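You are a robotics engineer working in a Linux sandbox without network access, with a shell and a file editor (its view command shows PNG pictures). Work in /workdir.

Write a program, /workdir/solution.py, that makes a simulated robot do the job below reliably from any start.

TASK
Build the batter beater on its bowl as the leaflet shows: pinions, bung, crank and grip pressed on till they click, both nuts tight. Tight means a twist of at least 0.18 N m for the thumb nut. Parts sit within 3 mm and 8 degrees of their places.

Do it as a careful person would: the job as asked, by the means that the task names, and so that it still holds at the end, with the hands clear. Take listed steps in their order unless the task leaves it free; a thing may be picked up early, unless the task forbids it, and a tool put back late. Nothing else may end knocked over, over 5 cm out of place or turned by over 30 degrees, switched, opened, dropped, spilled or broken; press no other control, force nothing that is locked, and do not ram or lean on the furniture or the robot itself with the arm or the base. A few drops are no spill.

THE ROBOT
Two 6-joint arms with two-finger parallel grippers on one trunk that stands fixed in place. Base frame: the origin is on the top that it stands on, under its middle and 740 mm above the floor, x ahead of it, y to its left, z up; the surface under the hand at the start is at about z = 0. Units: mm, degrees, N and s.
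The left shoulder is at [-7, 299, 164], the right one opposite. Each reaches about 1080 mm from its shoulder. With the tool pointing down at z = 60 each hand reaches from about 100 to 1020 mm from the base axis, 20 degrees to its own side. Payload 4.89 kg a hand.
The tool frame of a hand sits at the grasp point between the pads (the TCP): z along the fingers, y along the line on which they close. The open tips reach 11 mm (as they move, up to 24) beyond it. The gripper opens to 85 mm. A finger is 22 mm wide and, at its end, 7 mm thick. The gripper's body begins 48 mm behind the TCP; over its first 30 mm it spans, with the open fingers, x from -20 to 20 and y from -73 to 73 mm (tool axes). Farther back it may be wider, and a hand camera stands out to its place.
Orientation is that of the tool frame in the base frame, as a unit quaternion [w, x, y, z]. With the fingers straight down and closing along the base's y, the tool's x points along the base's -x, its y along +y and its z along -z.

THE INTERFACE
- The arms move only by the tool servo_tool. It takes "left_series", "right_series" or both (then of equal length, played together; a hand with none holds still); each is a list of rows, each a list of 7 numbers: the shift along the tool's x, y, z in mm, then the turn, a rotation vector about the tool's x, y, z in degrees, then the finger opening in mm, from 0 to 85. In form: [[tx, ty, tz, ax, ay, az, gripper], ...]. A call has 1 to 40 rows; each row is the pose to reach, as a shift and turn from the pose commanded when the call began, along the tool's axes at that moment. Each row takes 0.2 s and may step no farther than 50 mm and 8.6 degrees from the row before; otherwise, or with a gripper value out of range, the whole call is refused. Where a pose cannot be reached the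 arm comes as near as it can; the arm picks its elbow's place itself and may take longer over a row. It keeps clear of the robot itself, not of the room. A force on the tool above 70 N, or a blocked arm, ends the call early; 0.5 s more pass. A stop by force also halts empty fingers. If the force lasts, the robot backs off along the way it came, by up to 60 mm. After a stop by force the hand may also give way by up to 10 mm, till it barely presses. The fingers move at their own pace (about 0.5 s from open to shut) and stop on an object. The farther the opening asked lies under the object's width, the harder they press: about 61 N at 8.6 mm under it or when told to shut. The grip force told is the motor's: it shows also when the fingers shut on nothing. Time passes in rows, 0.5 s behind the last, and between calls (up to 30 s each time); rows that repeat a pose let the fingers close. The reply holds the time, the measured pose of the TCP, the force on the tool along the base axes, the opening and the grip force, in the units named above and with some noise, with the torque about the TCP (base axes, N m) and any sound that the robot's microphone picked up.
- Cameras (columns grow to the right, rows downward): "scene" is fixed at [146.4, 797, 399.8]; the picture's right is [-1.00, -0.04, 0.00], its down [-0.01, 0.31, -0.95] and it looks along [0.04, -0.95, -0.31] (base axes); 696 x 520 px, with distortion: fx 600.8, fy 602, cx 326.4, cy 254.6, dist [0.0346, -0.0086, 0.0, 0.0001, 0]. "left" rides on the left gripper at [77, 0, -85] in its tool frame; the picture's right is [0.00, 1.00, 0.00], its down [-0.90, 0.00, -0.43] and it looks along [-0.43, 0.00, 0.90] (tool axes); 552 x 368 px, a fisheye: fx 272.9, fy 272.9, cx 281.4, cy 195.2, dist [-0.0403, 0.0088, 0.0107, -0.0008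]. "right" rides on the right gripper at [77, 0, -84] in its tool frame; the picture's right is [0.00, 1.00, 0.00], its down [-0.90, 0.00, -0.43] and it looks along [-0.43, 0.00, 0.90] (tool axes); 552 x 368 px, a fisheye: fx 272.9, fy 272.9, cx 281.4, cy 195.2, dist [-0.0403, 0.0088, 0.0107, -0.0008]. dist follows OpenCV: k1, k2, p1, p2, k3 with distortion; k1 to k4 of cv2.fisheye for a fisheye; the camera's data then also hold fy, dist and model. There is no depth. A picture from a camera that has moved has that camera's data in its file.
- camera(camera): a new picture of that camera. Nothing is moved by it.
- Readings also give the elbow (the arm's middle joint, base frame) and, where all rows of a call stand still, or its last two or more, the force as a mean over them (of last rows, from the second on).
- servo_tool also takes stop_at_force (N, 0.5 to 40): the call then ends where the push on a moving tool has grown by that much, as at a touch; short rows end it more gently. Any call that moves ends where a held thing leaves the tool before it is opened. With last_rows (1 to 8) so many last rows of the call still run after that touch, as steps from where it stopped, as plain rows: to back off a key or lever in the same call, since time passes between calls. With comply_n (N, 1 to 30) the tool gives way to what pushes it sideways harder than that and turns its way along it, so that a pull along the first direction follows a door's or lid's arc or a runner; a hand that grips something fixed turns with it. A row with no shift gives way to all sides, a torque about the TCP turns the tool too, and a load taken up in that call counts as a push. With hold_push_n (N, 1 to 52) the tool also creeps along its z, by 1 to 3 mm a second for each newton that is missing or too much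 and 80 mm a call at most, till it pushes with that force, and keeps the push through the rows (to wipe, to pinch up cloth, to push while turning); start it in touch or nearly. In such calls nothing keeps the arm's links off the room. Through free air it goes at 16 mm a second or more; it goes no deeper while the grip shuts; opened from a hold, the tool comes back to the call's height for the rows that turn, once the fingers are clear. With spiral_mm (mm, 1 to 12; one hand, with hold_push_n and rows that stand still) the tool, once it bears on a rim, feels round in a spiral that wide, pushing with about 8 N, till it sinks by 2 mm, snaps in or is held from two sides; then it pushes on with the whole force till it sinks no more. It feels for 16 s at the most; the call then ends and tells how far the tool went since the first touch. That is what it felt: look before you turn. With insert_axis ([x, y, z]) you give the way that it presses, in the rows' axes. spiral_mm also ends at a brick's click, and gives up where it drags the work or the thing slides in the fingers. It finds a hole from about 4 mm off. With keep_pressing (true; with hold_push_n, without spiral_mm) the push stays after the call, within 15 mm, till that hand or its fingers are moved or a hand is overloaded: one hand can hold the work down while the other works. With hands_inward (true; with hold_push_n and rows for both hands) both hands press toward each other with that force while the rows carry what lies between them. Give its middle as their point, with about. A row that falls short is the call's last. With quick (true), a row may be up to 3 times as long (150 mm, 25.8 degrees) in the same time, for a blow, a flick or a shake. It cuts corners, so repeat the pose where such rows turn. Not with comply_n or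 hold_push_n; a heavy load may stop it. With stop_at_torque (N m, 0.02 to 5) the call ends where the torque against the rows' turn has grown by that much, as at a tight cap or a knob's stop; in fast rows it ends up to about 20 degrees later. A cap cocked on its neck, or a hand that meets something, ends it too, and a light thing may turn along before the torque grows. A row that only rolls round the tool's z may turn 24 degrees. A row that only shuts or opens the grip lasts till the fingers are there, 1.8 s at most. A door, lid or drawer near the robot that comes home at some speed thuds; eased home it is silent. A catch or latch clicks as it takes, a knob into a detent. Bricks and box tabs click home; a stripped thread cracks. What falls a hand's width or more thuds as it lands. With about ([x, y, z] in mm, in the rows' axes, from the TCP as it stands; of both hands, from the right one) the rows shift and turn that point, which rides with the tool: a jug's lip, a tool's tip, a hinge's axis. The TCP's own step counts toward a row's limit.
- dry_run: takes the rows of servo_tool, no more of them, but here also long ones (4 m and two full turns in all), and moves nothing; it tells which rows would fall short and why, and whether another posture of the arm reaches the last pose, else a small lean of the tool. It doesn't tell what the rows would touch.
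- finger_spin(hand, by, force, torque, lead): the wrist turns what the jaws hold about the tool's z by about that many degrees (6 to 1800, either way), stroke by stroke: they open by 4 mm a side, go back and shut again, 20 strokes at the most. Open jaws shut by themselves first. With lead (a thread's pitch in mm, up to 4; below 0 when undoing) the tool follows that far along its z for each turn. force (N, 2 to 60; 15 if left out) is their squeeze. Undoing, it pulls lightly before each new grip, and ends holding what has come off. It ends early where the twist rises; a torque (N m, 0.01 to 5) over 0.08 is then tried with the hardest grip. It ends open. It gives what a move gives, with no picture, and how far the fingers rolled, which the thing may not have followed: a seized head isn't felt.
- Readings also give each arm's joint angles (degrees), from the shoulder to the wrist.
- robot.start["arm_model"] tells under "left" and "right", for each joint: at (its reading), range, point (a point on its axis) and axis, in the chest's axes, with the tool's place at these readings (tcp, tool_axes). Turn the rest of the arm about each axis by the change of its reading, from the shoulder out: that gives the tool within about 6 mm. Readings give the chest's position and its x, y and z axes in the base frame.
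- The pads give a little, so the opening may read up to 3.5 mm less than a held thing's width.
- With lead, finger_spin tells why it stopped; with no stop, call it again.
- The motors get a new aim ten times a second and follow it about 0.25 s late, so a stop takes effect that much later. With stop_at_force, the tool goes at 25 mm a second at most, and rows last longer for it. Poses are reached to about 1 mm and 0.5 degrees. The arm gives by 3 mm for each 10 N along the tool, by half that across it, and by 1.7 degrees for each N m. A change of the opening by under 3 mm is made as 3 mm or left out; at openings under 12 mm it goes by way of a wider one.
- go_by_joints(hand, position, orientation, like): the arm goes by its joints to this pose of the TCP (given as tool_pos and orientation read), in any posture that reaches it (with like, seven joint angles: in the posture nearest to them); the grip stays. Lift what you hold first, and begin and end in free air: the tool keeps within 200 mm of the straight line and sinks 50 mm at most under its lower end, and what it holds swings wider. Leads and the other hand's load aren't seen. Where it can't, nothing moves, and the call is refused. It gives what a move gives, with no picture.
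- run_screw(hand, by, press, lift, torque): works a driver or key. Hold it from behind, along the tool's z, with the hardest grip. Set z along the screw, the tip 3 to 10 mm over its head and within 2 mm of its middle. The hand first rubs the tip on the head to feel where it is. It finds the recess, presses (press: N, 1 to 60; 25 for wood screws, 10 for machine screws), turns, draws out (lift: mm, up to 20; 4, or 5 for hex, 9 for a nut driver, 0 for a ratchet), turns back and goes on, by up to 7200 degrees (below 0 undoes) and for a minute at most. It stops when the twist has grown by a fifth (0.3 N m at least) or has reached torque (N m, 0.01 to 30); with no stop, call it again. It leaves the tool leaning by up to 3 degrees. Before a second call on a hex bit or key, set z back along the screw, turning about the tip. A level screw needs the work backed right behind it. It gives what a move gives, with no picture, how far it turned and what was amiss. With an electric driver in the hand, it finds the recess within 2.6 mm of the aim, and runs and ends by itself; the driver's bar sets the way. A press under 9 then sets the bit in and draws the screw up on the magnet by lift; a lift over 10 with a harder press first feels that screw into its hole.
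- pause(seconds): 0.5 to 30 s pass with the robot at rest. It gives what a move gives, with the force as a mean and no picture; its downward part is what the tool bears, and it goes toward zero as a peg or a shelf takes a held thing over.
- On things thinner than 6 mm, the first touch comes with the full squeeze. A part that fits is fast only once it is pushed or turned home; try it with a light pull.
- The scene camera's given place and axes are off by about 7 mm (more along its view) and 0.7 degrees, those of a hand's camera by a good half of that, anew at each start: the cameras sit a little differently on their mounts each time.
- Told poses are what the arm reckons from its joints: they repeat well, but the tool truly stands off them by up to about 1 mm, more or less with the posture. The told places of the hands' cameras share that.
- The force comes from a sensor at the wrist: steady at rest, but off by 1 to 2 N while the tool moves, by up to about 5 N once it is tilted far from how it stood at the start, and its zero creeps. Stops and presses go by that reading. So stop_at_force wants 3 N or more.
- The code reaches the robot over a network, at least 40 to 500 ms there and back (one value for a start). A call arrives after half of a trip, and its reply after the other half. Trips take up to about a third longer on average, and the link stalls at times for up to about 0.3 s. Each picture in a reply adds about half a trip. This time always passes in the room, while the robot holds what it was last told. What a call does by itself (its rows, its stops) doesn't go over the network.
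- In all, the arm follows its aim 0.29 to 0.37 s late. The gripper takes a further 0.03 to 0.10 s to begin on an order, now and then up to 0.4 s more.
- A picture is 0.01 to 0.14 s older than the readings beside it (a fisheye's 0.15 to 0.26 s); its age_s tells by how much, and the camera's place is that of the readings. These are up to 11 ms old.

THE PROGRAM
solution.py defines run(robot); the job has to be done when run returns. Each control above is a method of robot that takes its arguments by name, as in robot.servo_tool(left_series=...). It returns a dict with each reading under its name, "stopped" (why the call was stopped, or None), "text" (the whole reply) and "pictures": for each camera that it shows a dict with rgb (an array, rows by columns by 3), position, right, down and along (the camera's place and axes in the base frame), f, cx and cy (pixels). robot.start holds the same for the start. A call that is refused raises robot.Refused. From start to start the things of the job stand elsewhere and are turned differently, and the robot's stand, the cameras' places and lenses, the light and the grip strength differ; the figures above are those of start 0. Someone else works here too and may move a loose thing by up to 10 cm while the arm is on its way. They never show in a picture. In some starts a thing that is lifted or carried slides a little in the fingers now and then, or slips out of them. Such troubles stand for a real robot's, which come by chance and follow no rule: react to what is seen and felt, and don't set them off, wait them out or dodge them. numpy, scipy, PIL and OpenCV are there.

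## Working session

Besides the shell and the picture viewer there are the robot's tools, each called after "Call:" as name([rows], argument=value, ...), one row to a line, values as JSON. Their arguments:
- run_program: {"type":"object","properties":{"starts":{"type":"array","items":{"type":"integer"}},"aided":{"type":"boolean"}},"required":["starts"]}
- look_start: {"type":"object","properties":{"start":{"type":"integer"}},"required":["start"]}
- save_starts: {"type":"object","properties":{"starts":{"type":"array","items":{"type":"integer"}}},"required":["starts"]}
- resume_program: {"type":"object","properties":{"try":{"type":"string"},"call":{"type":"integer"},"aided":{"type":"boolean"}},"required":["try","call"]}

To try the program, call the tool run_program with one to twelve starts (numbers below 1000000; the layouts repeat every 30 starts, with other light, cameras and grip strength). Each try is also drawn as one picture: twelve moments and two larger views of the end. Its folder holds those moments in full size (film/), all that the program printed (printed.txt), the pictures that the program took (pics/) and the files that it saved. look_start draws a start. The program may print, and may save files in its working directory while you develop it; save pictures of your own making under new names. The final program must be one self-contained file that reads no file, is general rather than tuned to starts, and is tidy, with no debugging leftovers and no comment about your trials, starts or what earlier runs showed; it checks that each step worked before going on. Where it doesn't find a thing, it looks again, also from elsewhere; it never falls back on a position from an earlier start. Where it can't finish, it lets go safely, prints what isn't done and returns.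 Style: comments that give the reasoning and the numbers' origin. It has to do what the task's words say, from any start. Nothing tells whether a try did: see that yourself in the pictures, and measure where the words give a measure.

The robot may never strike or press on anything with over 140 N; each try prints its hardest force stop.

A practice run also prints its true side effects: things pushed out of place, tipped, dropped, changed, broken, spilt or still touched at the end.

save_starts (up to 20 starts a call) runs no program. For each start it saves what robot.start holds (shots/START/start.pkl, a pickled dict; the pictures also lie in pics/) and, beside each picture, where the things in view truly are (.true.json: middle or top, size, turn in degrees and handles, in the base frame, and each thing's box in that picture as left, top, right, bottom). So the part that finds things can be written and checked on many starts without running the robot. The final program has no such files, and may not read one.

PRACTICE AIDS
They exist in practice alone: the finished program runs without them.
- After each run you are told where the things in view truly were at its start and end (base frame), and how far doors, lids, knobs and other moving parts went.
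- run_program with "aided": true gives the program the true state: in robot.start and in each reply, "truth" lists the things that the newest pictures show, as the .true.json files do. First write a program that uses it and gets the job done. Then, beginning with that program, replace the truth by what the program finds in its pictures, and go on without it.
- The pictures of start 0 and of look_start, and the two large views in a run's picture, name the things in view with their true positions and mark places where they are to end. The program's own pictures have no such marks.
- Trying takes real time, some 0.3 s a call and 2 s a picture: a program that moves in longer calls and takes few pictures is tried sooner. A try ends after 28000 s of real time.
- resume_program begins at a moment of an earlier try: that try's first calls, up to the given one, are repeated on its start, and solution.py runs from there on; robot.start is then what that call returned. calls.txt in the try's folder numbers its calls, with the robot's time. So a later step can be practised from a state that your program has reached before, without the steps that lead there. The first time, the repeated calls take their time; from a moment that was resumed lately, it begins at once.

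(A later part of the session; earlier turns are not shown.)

```bash
cd /workdir && wc -l sol/*.py && cat sol/task.py
```

```text
   87 sol/head.py
  114 sol/motion.py
  195 sol/shapes.py
  864 sol/task.py
  342 sol/vision.py
 1602 total


# ---------------------------------------------------------------- the leaflet

@dataclass
class Step:
    """Putting one part on. Places and heights are in the frame of the work: the bowl's, from step 4 the deck's."""
    shape: Shape
    place: tuple
    entry: float  # height of the part's origin at which it begins to go on
    seat: float  # and at which it sits
    width: float  # of the part where the jaws take it
    tips: float  # height of the fingertips over its origin
    yaw: float = -90.0  # of the hand, chosen so that the fingers pass what is on the deck by then
    click: tuple = None  # to press it home: finger opening, shift away from the deck's middle, height of its top face


DECK_HEIGHT = 93.5  # the 88 mm bowl and the deck's plate
NUT_PITCH, NUT_TRAVEL = 1.0, 6.0  # M6 studs; the nut goes 6 mm from the thread's start to the bridge
TIGHT = 0.18  # N m, as the task says
STROKE_START, STROKE_END = -55, -222  # the yaws between which the left wrist turns freely over the deck

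ON_BOWL = [*(Step(WHISK, xy, 20, 4.5, 12.8, 67, 90) for xy in SOCKETS),
           Step(DECK, (0, 0), 125.5, DECK_HEIGHT, 12.1, 2, 180)]
ON_DECK = [*(Step(BUSH, xy, 19, -5.5, 19, 7.5) for xy in SOCKETS),
           Step(BUNG, (-40.3, -32.4), 0, -7, 23.5, 9, click=(0, 0, 18.3)),  # the filler hole, measured by touch
           Step(WASHER, (0, 0), 21, 0, 21, 1.5, -125),
           Step(GEAR, (0, 0), 21, 8.7, 12.1, 20),
           *(Step(PINION, xy, 19, 8.5, 28, 2, click=(12, 3, 10.2)) for xy in SOCKETS),
           *(Step(POST, xy, 44.5, 0, 15.3, 10, -180) for xy in STUDS),
           Step(BRIDGE, (0, 0), 64.7, 27, 26, 1.5, -180),
           *(Step(NUT, xy, 46, 41.5, 25.2, 4) for xy in STUDS),
           Step(CRANK, (0, 0), 64.7, 52.5, 19.2, 2, click=(12, 0, 14)),
           Step(GRIP, CRANK_PIN, 76.3, 61, 23.6, 14, click=(0, 0, 33.3))]


# ---------------------------------------------------------------- the hands

SETTLE = 2  # rows of rest before a picture: the arm lags by 0.37 s and the picture by 0.26 s at most


class Setback(Exception):
    """This attempt at a step failed; another may work."""


class Slipped(Setback):
    """The part has left the jaws."""


def persist(attempts, action, *arguments):
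    """Do the action, and do it again after a setback."""
    for left in reversed(range(attempts)):
        try:
            return action(*arguments)
        except Setback as setback:
            if not left:
                raise Trouble(setback) from None
            print(f'Trying again: {setback}.')


def off_leaflet(points):
    """Distance to where the leaflet may be. It stands to the right with its foot 300 mm or more ahead, leans back
    by 35 degrees and is up to 265 mm high."""
    x, y, z = points.T
    return np.max([0.82 * (300 - x) + 0.57 * z, y - 20, z - 265], 0)


def above(pose, rise):
    """The hand's pose so much higher: plumb over it, but back along the fingers beside the mast's bracket."""
    along = tool_frame(pose)[:3, 2]
    slanting = min(rise, BRACKET.top) if pose[0] < 110 and abs(pose[1]) < 85 and pose[2] < 60 else 0
    return np.add(pose, [*(slanting * along[:2] / along[2]), rise, 0, 0, 0])


def clearance(tool, gap, things, load=()):
    """Least level distance, up to 3 mm, from the things to a hand that comes straight down to this pose with the
    points of its load. It counts for less the deeper the hand gets into where the leaflet may be."""
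    tip = tip_reach(gap)
    finger = [(11, gap / 2, tip), (11, gap / 2 + 9, tip), (11, gap / 2 + 16, tip - 20), (11, gap / 2 + 32, tip - 40)]
    body = [(20, 45, -48), (20, 73, -48), (38, 45, -80), (38, 38, -120), (38, 38, -160)]
    camera = [(x, y, -65) for x in (50, 75, 100) for y in (-20, 0, 20)]
    mirrored = [(across * x, side * y, z) for x, y, z in finger + body for across in (-1, 0, 1) for side in (-1, 1)]
    points = apply(tool, [*mirrored, *camera, *load])
    least = min(3, 3 + off_leaflet(points).min() / 25, apply(tool, camera)[:, 2].min() - BOARD - 5)
    for shape, pose in things:
        local = apply(np.linalg.inv(pose), points)[:, None]
        radii = shape.solids[:, 2] + 3 * (shape in (GEAR, PINION))  # with their teeth
        gaps = np.linalg.norm(local[..., :2] - shape.solids[:, :2], axis=2) - radii
        least = min(least, np.where(local[..., 2] < shape.solids[:, 4] + 2, gaps, np.inf).min())
    return least


def rescue_grips(step, tilt):
    """Ways to hold a stray part: the tool frame in its frame, its width between the jaws, and its tilt when let go.

    The first ones tip a fallen part a quarter turn about the line on which the jaws close, with the fingertips'
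    corners 1.5 mm over the ground before and after. Let go 15 degrees short, it falls into its new stance by itself;
    only a whisk needs its stand. The other grips just serve to move it. Tall parts are taken by the shaft."""
    shape, side, after = step.shape, np.sign(tilt), 90 * (tilt == 180)
    stance, foot = shape.stance(tilt), step.tips if shape.tall else 1.5
    _, y, z = shape.points[shape.points[:, 2] > foot + 3].T
    spot, width, length = np.array([0, (y.min() + y.max()) / 2, 0]), np.ptp(y), z[np.abs(y) < 11].max()
    floors = {angle: 1.5 - shape.stance(angle)[2, 3] for angle in (tilt, after)} | {0: foot}
    grips = []
    # The fingers' lean after the turn, and the camera's side. Only a steep grip reaches down to the crank's thin end,
    # or to the collar of a part that stands on its head.
    for angle, camera in ([(55, 1), (50, -1)] * (shape is not CRANK and not after) + [(75, 1)]) * bool(tilt):
        grip = tipped(-after - angle * side) @ tool_frame([0, 0, 0, 90 + 90 * side * camera, 0, 0])
        ups = np.array([tipped(each)[2, :3] for each in (tilt, after)])
        heights = [floors[tilt], floors[after]] + 11 * np.abs(ups @ grip[:3, 0])
        spot = grip[:3, 3] = np.linalg.solve([*ups, (0, 1, 0)], [*heights, spot[1]])
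        grips.append((grip, width, after + 15 * side * (shape is not WHISK)))
    holds = [(apply(stance, spot)[:2], yaw, width) for yaw in (0, 180)]
    holds += [((side * length / 2, 0), yaw, length) for yaw in (90, 270) if 0 < abs(tilt) < 180 and not shape.tall]
    for lean, (xy, yaw, width) in itertools.product((0, 15, 30, 45), holds):
        # Leaning, the tips' lower corner is kept as high as before, and brought nearer to the part's middle.
        tips = [*(xy - 0.25 * lean * heading(yaw)), floors[tilt] + stance[2, 3] + 0.19 * lean, yaw, -lean, 0]
        grips.append((np.linalg.inv(stance) @ tool_frame(tips), width, tilt))
    return [(grip @ rigid(z=-tip_reach(width)), width, release) for grip, width, release in grips]


class Hand(Arm):
    """An arm with its camera and with what it holds."""

    def __init__(self, robot, hand):
        super().__init__(robot, hand)
        self.side = 1 if hand == 'left' else -1
        self.yaw = -90.0 * self.side  # the middle of this wrist's range when it is over the kit
        self.mount = np.eye(4)
        self.load = None  # the Step of the part in the jaws
        self.held, self.origin = np.eye(4), None  # its pose in the tool frame, and where it was taken

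    def pose_of(self, frame):
        return tool_pose(frame, self.yaw)

    def wrist_room(self, pose, things):
        """Least distance from the wrist's joints and the forearm's end, taken as balls of 58 mm, to the boards, the
        leaflet and the things. The force sensor feels nothing that they touch. The lengths are those of arm_model."""
        tool = tool_frame(pose)
        centre = apply(tool, [0, 0, -242])
        x, y = centre[:2] - (60, 420 * self.side)
        shoulder_turn = math.atan2(y, x) + self.side * math.asin(134 / max(math.hypot(x, y), 134))
        across = np.r_[heading(math.degrees(shoulder_turn) + 90), 0]
        link = np.cross(tool[:3, 2], across)
        joint = centre - 100 * link / np.linalg.norm(link)
        balls = np.array([centre, joint, joint + 127 * self.side * across])
        rooms = [np.maximum(np.linalg.norm(balls[:, :2] - place[:2, 3], axis=1) - shape.radius,
                            balls[:, 2] - place[2, 3] - shape.top) for shape, place in things]
        return np.min([balls[:, 2] - BOARD, off_leaflet(balls), *rooms]) - 58

    def loads(self):
        return [(self.load.shape, self.frame @ self.held)] if self.load else []

    def hang(self):
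        """How far the lowest of fingers and load is under the TCP."""
        return max([FINGER_TIP] + [self.pose[2] - shape.lowest(pose) for shape, pose in self.loads()])

    def view(self):
        return View(self.robot.camera(camera=self.hand)['pictures'][self.hand], self.mount, self.frame, self.gap)

    def look(self, *way, **options):
        self.move(*way, rest=SETTLE, **options)
        return self.view()

    def move(self, *way, **options):
        went = super().move(*way, **options)
        if self.load and self.gap < 3:  # no part has a thinner place than the whisk's 6 mm tip
            name, self.load = self.load.shape.name, None
            raise Slipped(f'the {name} slipped out')
        return went

    def let_go(self):
        """Take the push off, so that the arm doesn't spring forward; then open the jaws and draw them clear."""
        self.load, (x, y, z) = None, self.aim[:3]
        eased = [[x, y, self.pose[2] + 0.3]] * 3 if self.push() else []
        self.move(*eased, self.gap + 8, [x, y, max(z, self.pose[2]) + 15], step=8)

    def parking_way(self):
        """From over the bowl to behind the own shoulder, where the other arm can reach across."""
        return [[x, y * self.side, z, self.yaw, 0, 0]
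                for x, y, z in ((170, 110, 480), (100, 120, 620), (-20, 170, 680), (-130, 240, 680))]


# ---------------------------------------------------------------- the job

# Where a camera is held, in turn, to look for things: over the left board, the right board, and the top between them.
LEFT_BOARD, RIGHT_BOARD, MIDDLE = (130, 215), (130, -215), (190, 0)
BARE = [(400, 160, 0), (340, 60, 0), (400, 300, 0)]  # on the top ahead of the boards, where a hand has room to lean
BOWL_ROOM = 163.0  # x of the bowl from which the deck and the hand clear the mast's bracket
WORK_SEEN = 0.35  # likeness; the work has 0.45 or more where it stands, and under 0.3 by chance
WHOLE_BOWL = round_part('bowl', [(73, 0, DECK_HEIGHT)])
FEELING = (*range(16), *np.arange(0.5, 12), *range(16, 26))  # a sunflower's spots to 1.6 mm, between them, to 2.1 mm


class Job:
    def __init__(self, robot):
        self.left, self.right = Hand(robot, 'left'), Hand(robot, 'right')
        self.base, self.work = BOWL, None  # what parts are put on, and its pose
        self.built = []  # (shape, pose in the frame of the work)
        self.loose = []  # (shape, pose) as last seen
        self.fell = {}  # the kinds of part that may no longer stand upright, and where to look for them
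        self.stands = []  # the places from which whisks were taken
        self.barred = []  # the hand's goals on the way to which it got stuck
        self.missed = []  # (shape, pose) of finds that a closer look didn't bear out
        self.to_do = ON_BOWL + ON_DECK
        self.screwed = 0.0  # how far the present nut has been run down

    # ---- getting about

    def top(self):
        """The height of the tallest thing: at first the whisks on their board."""
        tops = [self.work[2, 3] + pose[2, 3] + shape.top for shape, pose in self.built]
        return max(tops + [BOARD + WHISK.top if self.base is BOWL else DECK_HEIGHT + DECK.top])

    def route(self, hand, goal):
        """Waypoints up, across 25 mm over everything, and down to the goal."""
        high = max(self.top() + 25 + hand.hang(), goal[2])
        up = [above(hand.aim, high - hand.aim[2])] if hand.aim[2] < high - 1 else []
        return up + [above(goal, high - goal[2])] + [goal] * int(goal[2] < high - 1)

    def look_at(self, hand, xy, z, yaw=None, **options):
        """A picture with the camera, which sits 77 mm beside the TCP, nearly over xy."""
        yaw = hand.yaw if yaw is None else yaw
        return hand.look(*self.route(hand, [*(np.add(xy, 50 * heading(yaw))), z, yaw, 0, 0]), **options)

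    # ---- finding things

    def calibrate(self, hand, deck):
        """Find how the camera sits, from pictures of the deck. Turning the hand shows the camera's shift, shifting
        it the camera's turn. The first turn is small; each picture then tells where to look in the next."""
        views = []
        for turn, height, shift in ((1, 150, (0, 0)), (1.25, 110, (0, 0)), (1.6, 150, (60, 0)), (2, 100, (0, 0)),
                                    (2, 150, (0, -60)), (2.35, 125, (40, 20))):
            views.append(self.look_at(hand, deck[:2, 3] + shift, deck[2, 3] + height, hand.yaw * turn, opening=60))
            for _ in range(2):
                deck = fit(DECK, deck, views, (5, 5, 0, 0, 0, 5), 12, mount_slack=(4, 4, 6, 0.6, 0.6, 0.6))
        scores = [likeness(DECK, deck, [view]) for view in views]
        if min(scores) < max(DECK.least, 0.8 * max(scores)):
            hand.mount[:] = np.eye(4)
            return None
        return deck

    def prepare_camera(self, hand, height, sights):
        # The camera may sit a centimetre nearer or farther than told, and the deck then looks higher or lower.
        heights = height + np.arange(-12, 13, 6)
        for xy in sights * 2:
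            view = self.look_at(hand, xy, height + 210, opening=60)
            for _, deck in find(DECK, [view], heights, around(rigid(*xy), 160), count=1)[:1]:
                deck = self.calibrate(hand, upright(deck, height - DECK.bottom))
                if deck is not None:
                    return deck
        raise Trouble('the deck was not found')

    def sightings(self, search, shape, views, xy, reach):
        """(likeness, pose) of such parts beside the work; of a kind that may have fallen also on it."""
        work, middle = [(self.model(), self.work), (BRACKET, rigid())], rigid(*xy)
        seen = search(shape, views, (BOARD, 0), around(middle, reach), work)
        seen = [(score, pose) for score, pose in seen if apart(pose, self.work) > 50]
        if shape in self.fell and self.base is DECK and apart(middle, self.work) < reach + 60:
            seen += search(shape, views, [DECK_HEIGHT], around(self.work, 60), work)
        return seen

    def is_free(self, shape, pose):
        """Whether no other part is known to be there, and this one hasn't twice been missed there."""
        return (all(overlap(shape, pose, *other) < 0 for other in self.loose + self.parts_on())
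                and sum(kind is shape and overlap(shape, pose, kind, place) > 0 for kind, place in self.missed) < 2)

    def survey(self, hand, xy, wanted):
        """List the parts that are still to go on, looking round xy from three places. If none of the wanted kind
< truncated lines 277-597 >
...3]
            view = hand.look(*self.route(hand, self.tool_for(hand, rigid(*step.place), over)))
            self.refit_load(hand, view)
            if not self.see_work(hand, view):
                continue
            place, entry = self.target(hand, view, step)
            way = [self.tool_for(hand, entry, z) for z in (over - 5, step.entry + 5)]
            view = hand.look(*way, step=5, stop_at_force=5)
            self.refit_load(hand, view)
            if self.see_work(hand, view):
                return place, entry
        raise Setback('the work did not stand still')

    def approach_with_deck(self, hand, step, tips):
        """The deck hides the bowl from above, so the bowl is checked from the side, on the way there."""
        before = self.work
        aside = self.tool_for(hand, rigid(), self.top() + 40) + [0, 170, 0, 0, 0, 0]
        view = hand.look(*self.route(hand, aside))
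        self.refit_load(hand, view)
        if not self.see_work(hand, view, 7):
            raise Setback('the bowl has moved')
        self.work, entry = before, rigid(*tips)
        self.refit_load(hand, hand.look(*self.route(hand, self.tool_for(hand, entry, step.entry + 15))))
        return rigid(), entry

    def line_up(self, hand, place, z):
        """Hold the part over its place. What the arm's rounding leaves is made up by a degree or so of lean."""
        hand.move(self.tool_for(hand, place, z), step=5, stop_at_force=5)
        part = hand.frame @ hand.held
        miss = (self.work @ raised(place, z) - part)[:2, 3]
        if np.linalg.norm(miss) > 0.3:
            x, y = np.clip(np.degrees(miss / hand.hang()), -1.2, 1.2)
            leant = twist([0, 0, 0, y, -x, 0]) @ tool_frame(hand.aim)
            hand.move([*hand.aim[:3], *hand.pose_of(leant)[3:]])

    def lower(self, hand, place, height, end, margin, spots=FEELING):
        """Lower the part from height till it is within margin of end. Where it lands on a rim it is lifted and set
        down a little aside, in a sunflower's pattern: rubbing it about would drag the light bowl along."""
        shape, middle, tries = hand.load.shape, np.zeros(2), 0
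        while tries < len(spots):
            aside = sunflower(spots[tries], 0.42)  # the fits have 0.5 mm of play
            offset = middle + aside
            turn = (-1) ** tries * math.degrees(np.linalg.norm(aside) / shape.radius) * bool(shape.period)
            self.line_up(hand, rigid(*offset) @ place @ rigid(yaw=turn), height + 2)
            hand.to_height(hand.aim[2] - (self.height_of_load(hand) - end + margin), step=2, stop_at_force=4)
            before, height, tries = height, self.height_of_load(hand), tries + 1
            if height < end + margin:
                return True
            if height < before - 4:  # past one rim and onto the next
                middle, tries = offset, 1
        return False

    def insert(self, hand, step, place, entry):
        """Where the peg leans, the part first catches its tip and then leads it upright."""
        height = step.entry + 1
        if entry is not place and self.lower(hand, entry, height, step.entry - 5, 2):
            height = self.height_of_load(hand) - 2
        # Until it is pressed, a part that clicks stays up to 4 mm over its seat.
        margin = min(5.5 if step.click else 3.8, 0.6 * (step.entry - step.seat))
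        if not self.lower(hand, place, height, step.seat, margin):
            raise Setback(f'the {step.shape.name} did not go on')

    def set_down(self, hand, pose):
        """Set the held part down in this pose, on a board or the top."""
        place = np.linalg.inv(self.work) @ pose
        place, bottom = raised(place, -place[2, 3]), place[2, 3]
        hand.move(*self.route(hand, self.tool_for(hand, place, bottom + 25)))
        if hand.leant:
            raise Setback('the arm met something')
        shape, spots = hand.load.shape, [0]
        if shape.name == WHISK.name and not tilt_of(pose):
            # Its foot, 70 mm under the jaws, has to find the stand's hole; 70 spots reach 3.5 mm round.
            view, spots = hand.look(), range(70)
            self.refit_load(hand, view)
            pads = view.tool @ rigid(z=FINGER_TIP - 4)
            seen = fit(shape, view.tool @ hand.held, [view], (0.5, 0.5, 0.5, 1, 1, 1), 3.5, about=pads)
            hand.held = np.linalg.inv(view.tool) @ seen
        self.lower(hand, place, bottom + 20, bottom, 3, spots)
        hand.let_go()
        hand.to_height(hand.aim[2] + 45, step=15)
        self.loose.insert(0, (self.to_do[0].shape, pose))

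    def check_seat(self, hand, step, place):
        """Draw back and see the part on its seat, if need be from other places."""
        shape, seat, (x, y, _, yaw, _, _) = step.shape, raised(place, step.seat), hand.aim
        high = max(self.top(), self.work[2, 3] + step.seat + shape.top) + 25 + FINGER_TIP
        for shift in (25, -20, 5):  # never straight over it: from there an empty socket looks much like a part
            view = hand.look([*hand.aim[:2], high], [*((x, y) + shift * heading(yaw)), high + 10, yaw, 0, 0])
            if shape is DECK:
                self.base, self.built = DECK, []
                self.see_work(hand, view)
                return
            self.built.append((shape, seat))
            self.see_work(hand, view)
            *others, (_, pose) = self.parts_on()
            if shape is WHISK:
                pose = fit_leaning(pose, [view], 0, 1, others)
            else:  # one that is still to be pressed home stands up to 5 mm higher
                pose = likeliest(shape, (raised(pose, z) for z in range(6 if step.click else 1)), [view], others)
                pose = fit(shape, pose, [view], (0.5, 0.5, 1.5, 0, 0, 3 * bool(shape.period)), 3.5, others)
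            if likeness(shape, pose, [view], others) > 0.6 * shape.least:
                return
            self.built.pop()
        self.fell[shape], self.loose = self.work[:2, 3], []
        raise Setback(f'the {shape.name} was not seen on its seat')

    def square_deck(self, hand, step):
        """As its lip goes in, the deck may turn the light bowl under it by some degrees. The whisks' tips then stand
        off their holes' middles to opposite sides, and the deck is lifted a little and turned after them."""
        for _ in range(4):
            leans = self.whisk_leans(hand, step)
            turn = np.median([0] + [math.degrees(-lean[0] / socket[1]) for lean, socket in zip(leans, SOCKETS)])
            if abs(turn) < 2:
                return
            goal = hand.pose_of(self.grasp_frame(step, self.work, hand.aim[3]))
            self.reach_down(hand, goal)
            self.shut_on(hand, step, self.work, goal)
            hand.move(goal + [0, 0, 3, 0, 0, 0], goal + [0, 0, 3, turn, 0, 0], step=2, turn=2)
            hand.to_height(goal[2] - 3, step=1, stop_at_force=4)
            hand.let_go()
        raise Setback('the deck did not stay square to the bowl')

    def press(self, hand, step, place):
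        """Press the part home with the fingertips; in the jaws it would slide before it clicks."""
        opening, outward, top = step.click
        xy = place[:2, 3] * (1 + outward / max(np.linalg.norm(place[:2, 3]), 1))
        x, y, z = apply(self.work, [*xy, step.seat + top + FINGER_TIP])
        hand.move(*self.route(hand, [x, y, z + 12, yaw_of(self.work) + step.yaw, 0, 0]), opening=opening, step=25)
        # The hand aims well under the part's top, since the arm and the crank's free end give by some millimetres.
        touched = not hand.move([x, y, z + 7], [x, y, z - 8], step=2, stop_at_force=4)
        if touched and hand.pose[2] < z + 6:
            for force in (20, 35, 45, 52):  # push fits take 5 to 45 N
                if 'snap' not in hand.sounds:
                    hand.move(rest=4, hold_push_n=force)
        hand.to_height(hand.pose[2] + 5, step=10)
        if 'snap' not in hand.sounds:
            raise Setback(f'the {step.shape.name} did not click')

    def nut_height(self, step):
        return self.work[2, 3] + step.seat - min(self.screwed, NUT_TRAVEL)

    def run_down(self, hand, step, place):
        """Turn the nut in strokes of the wrist till it sits down."""
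        (x, y), opening, turning = (self.work @ place)[:2, 3], step.width + 8, True
        reach = step.tips + FINGER_TIP
        hand.move(*self.route(hand, [x, y, self.nut_height(step) + reach + 20, STROKE_START, 0, 0]), opening=opening)
        if not hand.move([x, y, self.nut_height(step) + reach], step=5, stop_at_force=5):
            raise Setback('the fingers met something on their way to the thumb nut')
        while turning and self.screwed < NUT_TRAVEL + 3:
            at = [x, y, self.nut_height(step) + reach]
            hand.move([*hand.aim[:2], at[2]], opening, [*at, hand.aim[3], 0, 0], *[[*at, STROKE_START]] * 2, 0, turn=20)
            if abs(hand.gap - step.width) > 3:
                hand.let_go()
                raise Setback('the thumb nut was not between the jaws')
            # A stop by torque comes 0.25 s late, so the last turn is made slowly.
            pace = 20 if self.screwed < NUT_TRAVEL - 0.7 else 8
            turning = hand.move([*hand.aim[:3], STROKE_END], turn=pace, hold_push_n=7, stop_at_torque=0.1)
            self.screwed += NUT_PITCH * (STROKE_START - hand.pose[3]) / 360
        hand.let_go()

    def wring(self, hand, step):
        """Tighten the nut with the fingertips pressed on its top. Held in the jaws it would turn the light bowl along;
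        a press of 42 N holds that fast, and the tips slip at about 0.008 N m a newton, before the thread can strip."""
        (x, y), z = hand.aim[:2], self.nut_height(step) + NUT.top + FINGER_TIP
        hand.move([x, y, z + 8, hand.aim[3], 0, 0], [x, y, z + 8, STROKE_START], 12, turn=20)
        if hand.move([x, y, z - 6], step=2, stop_at_force=4):
            raise Setback('the thumb nut was not under the fingers')
        hand.move(rest=4, hold_push_n=42)
        twists = []
        while len(twists) < 10 and sum(value > 1.5 * TIGHT for value in twists) < 2:
            hand.move([*hand.aim[:3], hand.aim[3] - 5], turn=2.5, rest=2, hold_push_n=42)
            twists.append(hand.moment[2])
        hand.let_go()
        return sum(value > TIGHT + 0.04 for value in twists) >= 2  # one reading scatters by 0.02

    def tighten(self, hand, step, place):
        for _ in range(4):  # the strokes may also have ended at a stiff place in the thread
            self.run_down(hand, step, place)
            if self.wring(hand, step):
                self.built[-1] = NUT, raised(place, step.seat - NUT_TRAVEL)
                return
        raise Trouble('a thumb nut did not come tight')

    def make_room(self, hand):
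        """Draw the bowl forward, away from the mast, with the shut fingers on the inside of its front wall."""
        for _ in range(3):
            x, y = self.work[:2, 3]
            if x > BOWL_ROOM - 5:
                return
            # With their tips at z = 72 the fingers meet the wall 58.4 mm from the bowl's axis.
            hand.move(*self.route(hand, [x + 45, y, 130, 90, 0, 0]), opening=0)
            if hand.to_height(72 + FINGER_TIP, step=5, stop_at_force=5):
                hand.move([BOWL_ROOM + 58.4, y], step=4, stop_at_force=10)
                hand.move([hand.aim[0] - 10, y], step=10)
            self.see_work(hand, self.look_at(hand, (x, y), 190))

    def put_on(self, hand, step):
        """Fetch the part and set it on its seat. Gives its place."""
        if hand.load:
            self.set_down(hand, hand.origin)  # taken anew, it sits in the jaws as it should
            self.find_work(hand)  # and with nothing in the way, the work shows best
        if self.base is BOWL:
            self.make_room(hand)
        tips = np.mean(self.whisk_leans(hand, step), 0) if step.shape is DECK else None
        place = rigid(*step.place)
        try:
            self.fetch(hand, step)
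            hand.sounds.clear()
            place, entry = self.approach(hand, step) if tips is None else self.approach_with_deck(hand, step, tips)
            self.insert(hand, step, place, entry)
        except Slipped:
            self.fell[step.shape], self.loose = hand.pose[:2], []
            if apart(hand.frame, self.work @ place) > 10:
                raise
            # From just over its place it may well have dropped onto its seat.
        hand.let_go()
        self.check_seat(hand, step, place)
        return place

    def fasten(self, hand, step, place):
        try:
            if step.shape is NUT:
                self.tighten(hand, step, place)
            elif step.shape is DECK:
                self.square_deck(hand, step)
            elif step.click and 'snap' not in hand.sounds:
                self.press(hand, step, place)
        except Setback:
            self.see_work(hand, self.look_at(hand, self.work[:2, 3], self.top() + 70))
            raise

    def do(self, hand, steps):
        for step in steps:
            place, self.screwed = persist(8, self.put_on, hand, step), 0.0
            persist(3, self.fasten, hand, step, place)
            self.to_do, self.barred, self.missed = self.to_do[1:], [], []

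    def build(self):
        """The right arm does what lies on the left board and the left arm the rest, since neither can fold to reach
        in front of its own shoulder."""
        left, right = self.left, self.right
        for hand in (left, right):
            hand.to_height(max(360, hand.aim[2]))
        left.move([330, 150, 380, -45, 0, 0], [260, 180, 400, -60], *left.parking_way())
        right.move([330, -400, 380, 20, 0, 0], [260, -180, 340, 60], [200, 0, 260, 90])
        self.prepare_camera(right, BOARD, [(90, 215), (150, 290), (150, 140)])
        self.find_work(right)
        self.see_work(right, self.look_at(right, self.work[:2, 3], 190))
        self.do(right, ON_BOWL)
        right.move(*self.route(right, [170, -60, 260, 90, 0, 0]), *right.parking_way())
        left.move(*left.parking_way()[-2::-1], [200, 0, 320])
        self.work = self.prepare_camera(left, DECK_HEIGHT + DECK.bottom, [self.work[:2, 3], MIDDLE])
        self.loose = []
        self.do(left, ON_DECK)
        self.see_work(left, self.look_at(left, self.work[:2, 3], self.top() + 70, opening=60))
        left.to_height(self.top() + 130)

    def give_up(self):
        """Set down what is held and draw the hands clear."""
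        for hand in (self.left, self.right):
            with contextlib.suppress(Setback, hand.robot.Refused):
                if hand.load:
                    self.set_down(hand, hand.origin)
                hand.to_height(max(hand.aim[2], 260))


def run(robot):
    job = Job(robot)
    try:
        job.build()
    except (Trouble, robot.Refused) as trouble:
        job.give_up()
        print(f'Stopped: {trouble}. Not done:', ', '.join(step.shape.name for step in job.to_do))
    else:
        print('The batter beater is built.')
```

```bash
cd /workdir && cat sol/head.py sol/motion.py
```

```text
"""Build the batter beater on its bowl, in the leaflet's order.

Every part is found by laying a model of its edges over the hand cameras' pictures. It is taken from above, seen again
in the jaws, and lowered onto its place by feel. A step counts as done once the part is seen on its seat and, where
that applies, its click is heard or its twist is measured. Units are mm, degrees and N; poses are 4 x 4 matrices.
"""
import contextlib
import itertools
import math
from dataclasses import dataclass, field, replace

import cv2
import numpy as np
from scipy import fft
from scipy.spatial.transform import Rotation


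class Trouble(Exception):
    """A step could not be done."""


# ---------------------------------------------------------------- geometry

def rigid(x=0.0, y=0.0, z=0.0, yaw=0.0):
    """4 x 4 pose of an upright thing."""
    c, s = math.cos(math.radians(yaw)), math.sin(math.radians(yaw))
    return np.array([[c, -s, 0, x], [s, c, 0, y], [0, 0, 1, z], [0, 0, 0, 1.0]])


def twist(six):
    """4 x 4 pose from a shift (mm) and a rotation vector (degrees)."""
    pose = np.eye(4)
    pose[:3, :3] = cv2.Rodrigues(np.radians(np.asarray(six[3:], float)))[0]
    pose[:3, 3] = six[:3]
    return pose


def untwist(pose):
    """The reverse of twist."""
    return np.r_[pose[:3, 3], np.degrees(cv2.Rodrigues(pose[:3, :3])[0].ravel())]


def tipped(tilt):
    """4 x 4 pose of a thing that is tipped about its y axis."""
    return twist([0, 0, 0, 0, tilt, 0])


def apply(pose, points):
    return np.asarray(points, float) @ pose[:3, :3].T + pose[:3, 3]


def yaw_of(pose):
    return math.degrees(math.atan2(pose[1, 0], pose[0, 0]))


def tilt_of(pose):
    """The reverse of tipped, in whole degrees from -179 to 180."""
    return -round(wrap(round(math.degrees(math.atan2(pose[2, 0], pose[2, 2])))))


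def wrap(angle, period=360.0):
    """The angle brought to within half a period of zero."""
    return (angle + period / 2) % period - period / 2


def heading(yaw):
    """Level unit vector."""
    return np.array([math.cos(math.radians(yaw)), math.sin(math.radians(yaw))])


def sunflower(index, spacing):
    """Points that cover a disc evenly from its middle outward; no place is farther from one than 1.2 spacings."""
    return spacing * math.sqrt(index) * heading(137.5 * index)


def apart(a, b):
    """Level distance between two poses."""
    return float(np.hypot(*(a[:2, 3] - b[:2, 3])))


def raised(pose, by):
    return rigid(z=by) @ pose


def upright(pose, z):
    """The pose without its lean, at this height."""
    return rigid(*pose[:2, 3], z, yaw_of(pose))


# ---------------------------------------------------------------- the arms

FINGERS_DOWN = np.diag([-1.0, 1.0, -1.0])
ROUNDING = np.array([0.8, 0.8, 0.8, 0.4, 0.4, 0.4])  # poses are reached to about 1 mm and 0.5 degrees
GIVE = 0.39  # mm that the command runs ahead of the tool for each N of push along it


def tool_frame(pose):
    """4 x 4 frame of [x, y, z, yaw, pitch, roll]; at zero angles the fingers point down, the camera is to -x."""
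    frame = np.eye(4)
    frame[:3, :3] = Rotation.from_euler('ZYX', [pose[3], -pose[4], pose[5]], degrees=True).as_matrix() @ FINGERS_DOWN
    frame[:3, 3] = pose[:3]
    return frame


def tool_pose(frame, near_yaw):
    """The reverse of tool_frame, with the yaw counted on from near_yaw."""
    yaw, pitch, roll = Rotation.from_matrix(frame[:3, :3] @ FINGERS_DOWN).as_euler('ZYX', degrees=True)
    return np.array([*frame[:3, 3], near_yaw + wrap(yaw - near_yaw), -pitch, roll])


class Arm:
    """Moves one hand through poses given in the base frame.

    servo_tool's rows count from the commanded pose, which is never told. `aim` stands in for it: it is reckoned on
    from the rows, and drawn toward the readings.
    """

    def __init__(self, robot, hand):
        self.robot, self.hand = robot, hand
        self.sounds = []
        self.opening = 85.0
        self.read(robot.start, 0.0)
        self.aim = self.pose.copy()

    def read(self, reply, near_yaw):
        w, x, y, z = reply[self.hand + '_orientation']
        self.frame = np.eye(4)
        self.frame[:3, :3] = Rotation.from_quat([x, y, z, w]).as_matrix()
        self.frame[:3, 3] = reply[self.hand + '_tool_pos']
        self.pose = tool_pose(self.frame, near_yaw)
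        self.gap = reply[self.hand + '_finger_gap']
        self.force = np.array(reply[self.hand + '_force'])
        self.moment = np.array(reply[self.hand + '_moment'])
        self.stopped = reply['stopped']
        self.short = any('out of reach' in key for key in reply)
        self.leant = any('leant on' in key for key in reply)
        if 'heard' in reply:
            self.sounds.append(reply['heard'])

    def path(self, way, step, turn):
        """Poses, each with its opening, at most step mm and turn degrees apart. A short waypoint keeps the remaining
        values; a bare number is a new opening, made while the hand stands still."""
        poses, a = [], np.r_[self.aim, self.opening]
        for point in way:
            b = np.r_[a[:6], point] if np.isscalar(point) else np.r_[point, a[len(point):]]
            length, angle = np.linalg.norm(b[:3] - a[:3]), np.linalg.norm(b[3:6] - a[3:6])
            count = max(1, math.ceil(length / step), math.ceil(angle / turn))
            poses += [a + (b - a) * (i + 1) / count for i in range(count)]
            a = b
        return poses

    def rows(self, poses):
        """The argument of servo_tool or dry_run for these poses."""
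        back, series = np.linalg.inv(tool_frame(self.aim)), []
        for pose in poses:
            step = back @ tool_frame(pose)
            turn = Rotation.from_matrix(step[:3, :3]).as_rotvec(degrees=True)
            series.append(np.r_[step[:3, 3], turn, np.clip(pose[6], 0, 85)].tolist())
        return {self.hand + '_series': series}

    def reaches(self, *way):
        """Whether the arm can go this way. Only the rows' ends are tried, so the last leg, down, is cut fine."""
        *way, last, goal = self.aim, *way
        poses = self.path([*way, *np.linspace(last, goal, 20)], 80, 30)
        return self.robot.dry_run(**self.rows(poses[-40:]))['text'].startswith('every row')

    def move(self, *way, opening=None, step=40.0, turn=8.0, rest=0, **options):
        """Go through the waypoints, then rest for so many rows. True if nothing stopped the hand."""
        self.opening = self.opening if opening is None else opening
        poses = self.path(way or [self.aim], step, turn)
        poses += [poses[-1]] * rest
        while poses:
            # One call holds 40 rows, and its rotation vectors have to stay under half a turn.
            count = min(40, next((i for i, pose in enumerate(poses) if abs(pose[3] - self.aim[3]) > 170), 40))
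            now, poses = poses[:count], poses[count:]
            reply = self.robot.servo_tool(**self.rows(now), **options)
            self.opening = now[-1][6]
            self.read(reply, (self.aim[3] + now[-1][3]) / 2)
            self.track(now[-1][:6], options)
            if self.stopped or self.short or self.leant:
                return False
        return True

    def push(self):
        """The force with which the tool presses down; a reading is off by up to 3 N, or 6 N if the tool leans far."""
        return self.force[2] if self.force[2] > (3 if abs(self.pose[4]) < 20 else 7) else 0.0

    def track(self, goal, options):
        """Bring the stand-in for the commanded pose up to date after a call."""
        push = self.push()
        # The arm stops at whole millimetres and half degrees, so an error up to that says little about the command.
        # It is heeded in part after long moves, where it averages out, and not at all in fine ones.
        error, far = self.pose - goal, np.linalg.norm(goal[:3] - self.aim[:3]) > 30
        self.aim = self.pose - np.clip(error, -ROUNDING, ROUNDING) * (0.7 if far else 1)
        if push or 'hold_push_n' in options:
            self.aim[[0, 1, 4, 5]] = goal[[0, 1, 4, 5]]  # a pressing arm bends sideways and springs back
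        if push or self.stopped or 'hold_push_n' in options:
            self.aim[2] = self.pose[2] - GIVE * push

    def to_height(self, z, **options):
        return self.move([*self.aim[:2], z], **options)
```

```bash
cd /workdir && sed -n 225,420p sol/task.py
```

```text
    # ---- finding things

    def calibrate(self, hand, deck):
        """Find how the camera sits, from pictures of the deck. Turning the hand shows the camera's shift, shifting
        it the camera's turn. The first turn is small; each picture then tells where to look in the next."""
        views = []
        for turn, height, shift in ((1, 150, (0, 0)), (1.25, 110, (0, 0)), (1.6, 150, (60, 0)), (2, 100, (0, 0)),
                                    (2, 150, (0, -60)), (2.35, 125, (40, 20))):
            views.append(self.look_at(hand, deck[:2, 3] + shift, deck[2, 3] + height, hand.yaw * turn, opening=60))
            for _ in range(2):
                deck = fit(DECK, deck, views, (5, 5, 0, 0, 0, 5), 12, mount_slack=(4, 4, 6, 0.6, 0.6, 0.6))
        scores = [likeness(DECK, deck, [view]) for view in views]
        if min(scores) < max(DECK.least, 0.8 * max(scores)):
            hand.mount[:] = np.eye(4)
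            return None
        return deck

    def prepare_camera(self, hand, height, sights):
        # The camera may sit a centimetre nearer or farther than told, and the deck then looks higher or lower.
        heights = height + np.arange(-12, 13, 6)
        for xy in sights * 2:
            view = self.look_at(hand, xy, height + 210, opening=60)
            for _, deck in find(DECK, [view], heights, around(rigid(*xy), 160), count=1)[:1]:
                deck = self.calibrate(hand, upright(deck, height - DECK.bottom))
                if deck is not None:
                    return deck
        raise Trouble('the deck was not found')

    def sightings(self, search, shape, views, xy, reach):
        """(likeness, pose) of such parts beside the work; of a kind that may have fallen also on it."""
        work, middle = [(self.model(), self.work), (BRACKET, rigid())], rigid(*xy)
        seen = search(shape, views, (BOARD, 0), around(middle, reach), work)
        seen = [(score, pose) for score, pose in seen if apart(pose, self.work) > 50]
        if shape in self.fell and self.base is DECK and apart(middle, self.work) < reach + 60:
            seen += search(shape, views, [DECK_HEIGHT], around(self.work, 60), work)
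        return seen

    def is_free(self, shape, pose):
        """Whether no other part is known to be there, and this one hasn't twice been missed there."""
        return (all(overlap(shape, pose, *other) < 0 for other in self.loose + self.parts_on())
                and sum(kind is shape and overlap(shape, pose, kind, place) > 0 for kind, place in self.missed) < 2)

    def survey(self, hand, xy, wanted):
        """List the parts that are still to go on, looking round xy from three places. If none of the wanted kind
        stands there, it is looked for on its side or its head."""
        views = [self.look_at(hand, np.add(xy, offset), 215, opening=60) for offset in ((55, 15), (-45, 15), (0, -40))]
        kinds = {step.shape for step in self.to_do if (step in ON_BOWL) == (self.base is BOWL)}
        seen = [(score, shape, pose) for shape in kinds for score, pose in self.sightings(find, shape, views, xy, 190)]
        # Where two finds overlap, the likelier one stands; the grip is wood on wood and looks a little like anything.
        self.loose = []
        for _, shape, pose in sorted(seen, key=lambda item: (item[1] is GRIP, -item[0])):
            room = sum(step.shape is shape for step in self.to_do) - sum(kind is shape for kind, _ in self.loose)
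            if room and self.is_free(shape, pose):
                self.loose.append((shape, pose))
        if wanted in self.fell and all(kind is not wanted for kind, _ in self.loose):
            seen = sorted(self.sightings(find_fallen, wanted, views, xy, 150), key=lambda item: -item[0])
            self.loose += [(wanted, pose) for _, pose in seen if self.is_free(wanted, pose)][:1]

    def inspect(self, hand, shape, pose):
        """The pose of a part that may have fallen, if it is there. From afar its stances look much alike, and so do
        the board and the top under it; from near by and from three sides they don't."""
        (x, y, z), views = shape.middle(pose), []
        for turn in (0.65, 1.5, 2.35):
            ways = [(tool_frame([x, y, z + over, hand.yaw * turn, 0, 0]),) for over in (85, 130, 175)]
            way = self.choose_way(hand, ways, 85, least=2)
            if way:
                views.append(hand.look(*self.route(hand, hand.pose_of(way[0])), opening=85))
        if len(views) < 2:
            return pose
        # On its head a part shows all the edges that it shows on its foot, and more, so it wins a near tie.
        seen = [(score * weight, place) for search, weight in ((find, 0.92), (find_fallen, 1))
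                for score, place in self.sightings(search, shape, views, (x, y), 30) if self.is_free(shape, place)]
        if seen:
            return max(seen, key=lambda item: item[0])[1]
        self.missed += [(shape, pose)] * 2
        return None

    def locate(self, hand, shape):
        """Take such a part off the list of the loose ones; if there is none, its board and the top are searched."""
        board = np.array(LEFT_BOARD if shape in (WHISK, DECK, BRIDGE) else RIGHT_BOARD)
        farther = [board + (40, 0), MIDDLE, board * (1.8, 0.6), board * (1.6, 1.4), board * (1, -1)]
        for xy in [None, self.fell.get(shape, board), *farther]:
            if xy is not None:
                self.survey(hand, xy, shape)
            for pose in [pose for kind, pose in self.loose if kind is shape]:
                self.loose = [item for item in self.loose if item[1] is not pose]
                if shape in self.fell and (tilt_of(pose) or (shape.falls and not shape.tall)):
                    pose = self.inspect(hand, shape, pose)
                if pose is not None:
                    return pose
            if xy is not None:
                self.fell.setdefault(shape, board)
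        raise Trouble(f'no {shape.name} was found')

    def model(self):
        return joined(self.base, [(WHISK_HUB if shape is WHISK else shape, pose) for shape, pose in self.built])

    def parts_on(self):
        return [(shape, self.work @ pose) for shape, pose in self.built]

    def refit_work(self, hand, view, pose):
        """Take the pose of the work from this picture, if it shows it near the given one."""
        model, others, pose = self.model(), hand.loads(), upright(pose, DECK_HEIGHT * (self.base is DECK))
        for _ in range(2):
            # A fit alone would take a rim's inner edge for its outer one, so places up to 6 mm round are tried first.
            pose = likeliest(model, (pose @ rigid(*sunflower(i, 0.8)) for i in range(60)), [view], others)
            pose = fit(model, pose, [view], (2, 2, 0, 0, 0, 1), 3.5, others)
            pose = likeliest(model, (pose @ rigid(yaw=yaw) for yaw in np.arange(-15, 16, 1.5)), [view], others)
        pose = fit(model, pose, [view], (1, 1, 0.5, 0.1, 0.1, 1), 2.5, others)
        if likeness(model, pose, [view], others) < WORK_SEEN:
            return False
        # The bowl looks the same when turned half round; it keeps the yaw that is nearer to the last.
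        yaw = 0 if self.work is None else yaw_of(self.work)
        self.work = pose @ rigid(yaw=180 * (self.base is BOWL and abs(wrap(yaw_of(pose) - yaw)) > 90))
        return True

    def search_work(self, hand, view, xy):
        """Take the pose of the work from this picture, if it shows it anywhere round xy."""
        bottom = DECK_HEIGHT * (self.base is DECK) + self.base.bottom
        seen = find(self.model(), [view], [bottom], around(rigid(*xy), 150), hand.loads(), 2)
        return any(self.refit_work(hand, view, pose) for _, pose in seen)

    def find_work(self, hand):
        """Search for the bowl, with what is on it, from high over the middle and then from either side."""
        for offset in ((0, 0), (0, 70), (0, -70), (70, 0)):
            xy = np.add(MIDDLE, offset)
            if self.search_work(hand, self.look_at(hand, xy, self.top() + 70 + hand.hang()), xy):
                return
        raise Trouble('the bowl was not found')

    def see_work(self, hand, view, tolerance=4):
        """Bring the pose of the work up to date. False if it has moved, so that the hand isn't where it should be."""
        before = self.work
        if not (self.refit_work(hand, view, before) or self.search_work(hand, view, before[:2, 3])):
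            self.find_work(hand)
            return False
        return apart(before, self.work) < tolerance and abs(wrap(yaw_of(before) - yaw_of(self.work))) < tolerance

    def whisk_lean(self, hand, view, socket):
        """How far a whisk's tip stands from the axis of its socket, in the frame of the work."""
        pose = self.work @ rigid(*socket, DECK_HEIGHT * (self.base is BOWL))
        face = [(*(1.6 * heading(a)), WHISK_TIP.top) for a in range(0, 360, 30)]

        def merit(tip):
            # The shoulder below has much the same outline, but only the tip is plain grey within it.
            colours = view.sample(view.project(apply(tip, face))[None])
            return likeness(WHISK_TIP, tip, [view], hand.loads()) - 2 * colours.std() / (colours.mean() + 10)

        tip = max((pose @ rigid(*sunflower(i, 0.33)) for i in range(350)), key=merit)
        return (np.linalg.inv(pose) @ fit(WHISK_TIP, tip, [view], (0.5, 0.5, 0, 0, 0, 0), 1.5, hand.loads()))[:2, 3]

    def whisk_leans(self, hand, step):
        """The leans of both whisks, seen with the hand over the middle as it holds the deck."""
        for _ in range(4):
            over = [*self.work[:2, 3], 190, yaw_of(self.work) + step.yaw, 0, 0]
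            view = hand.look(*self.route(hand, over), opening=step.width + 16)
            if self.see_work(hand, view, 10):
                return [self.whisk_lean(hand, view, xy) for xy in SOCKETS]
        raise Setback('the work did not stand still')

    def turned_part(self, hand, view, shape, span, slack):
        """The pose on the work of a built part that may have turned on its shaft by up to span degrees."""
        pose, others = self.work @ next(pose for kind, pose in self.built if kind is shape), hand.loads()
        pose = likeliest(shape, (pose @ rigid(yaw=yaw) for yaw in np.arange(-span, span, 1.5)), [view], others)
        return np.linalg.inv(self.work) @ fit(shape, pose, [view], slack, others=others)

    # ---- taking a part

    def grasp_frame(self, step, pose, yaw, pitch=0, shift=0):
        """The tool frame that has the fingertips round the part, at the allowed yaw nearest to the given one."""
        if step.shape.period:
            yaw += wrap(yaw_of(pose) + step.yaw - yaw, step.shape.period)
        xy = pose[:2, 3] + shift * heading(yaw)
        return tool_frame([*xy, pose[2, 3] + step.tips, yaw, pitch, 0]) @ rigid(z=-FINGER_TIP)

    def obstacles(self):
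        work = [(WHOLE_BOWL, upright(self.work, 0)), (self.model(), self.work), *self.parts_on()]
        return work + self.loose + [(STAND, rigid(*place)) for place in self.stands]

    def choose_way(self, hand, ways, opening, load=(), least=-2):
        """Of these (tool frame, ...) the one that clears the neighbours best and that the arm reaches, if any."""
        things = self.obstacles()
        rooms = [clearance(way[0], opening, things, load) for way in ways]
        for room, way in sorted(zip(rooms, ways), key=lambda item: -item[0]):
            goal = hand.pose_of(way[0])
            if room > least and all(np.abs(goal - other).max() > 4 for other in self.barred):
                route = self.route(hand, goal)
                if all(hand.wrist_room(pose, things) > 0 for pose in hand.path(route, 40, 15)) and hand.reaches(*route):
                    return way
        return None

    def reach_down(self, hand, goal):
        if not hand.move(above(goal, 60), goal, step=5, rest=SETTLE, stop_at_force=5):
            self.barred.append(goal)
            raise Setback('the fingers met something on their way down')
```

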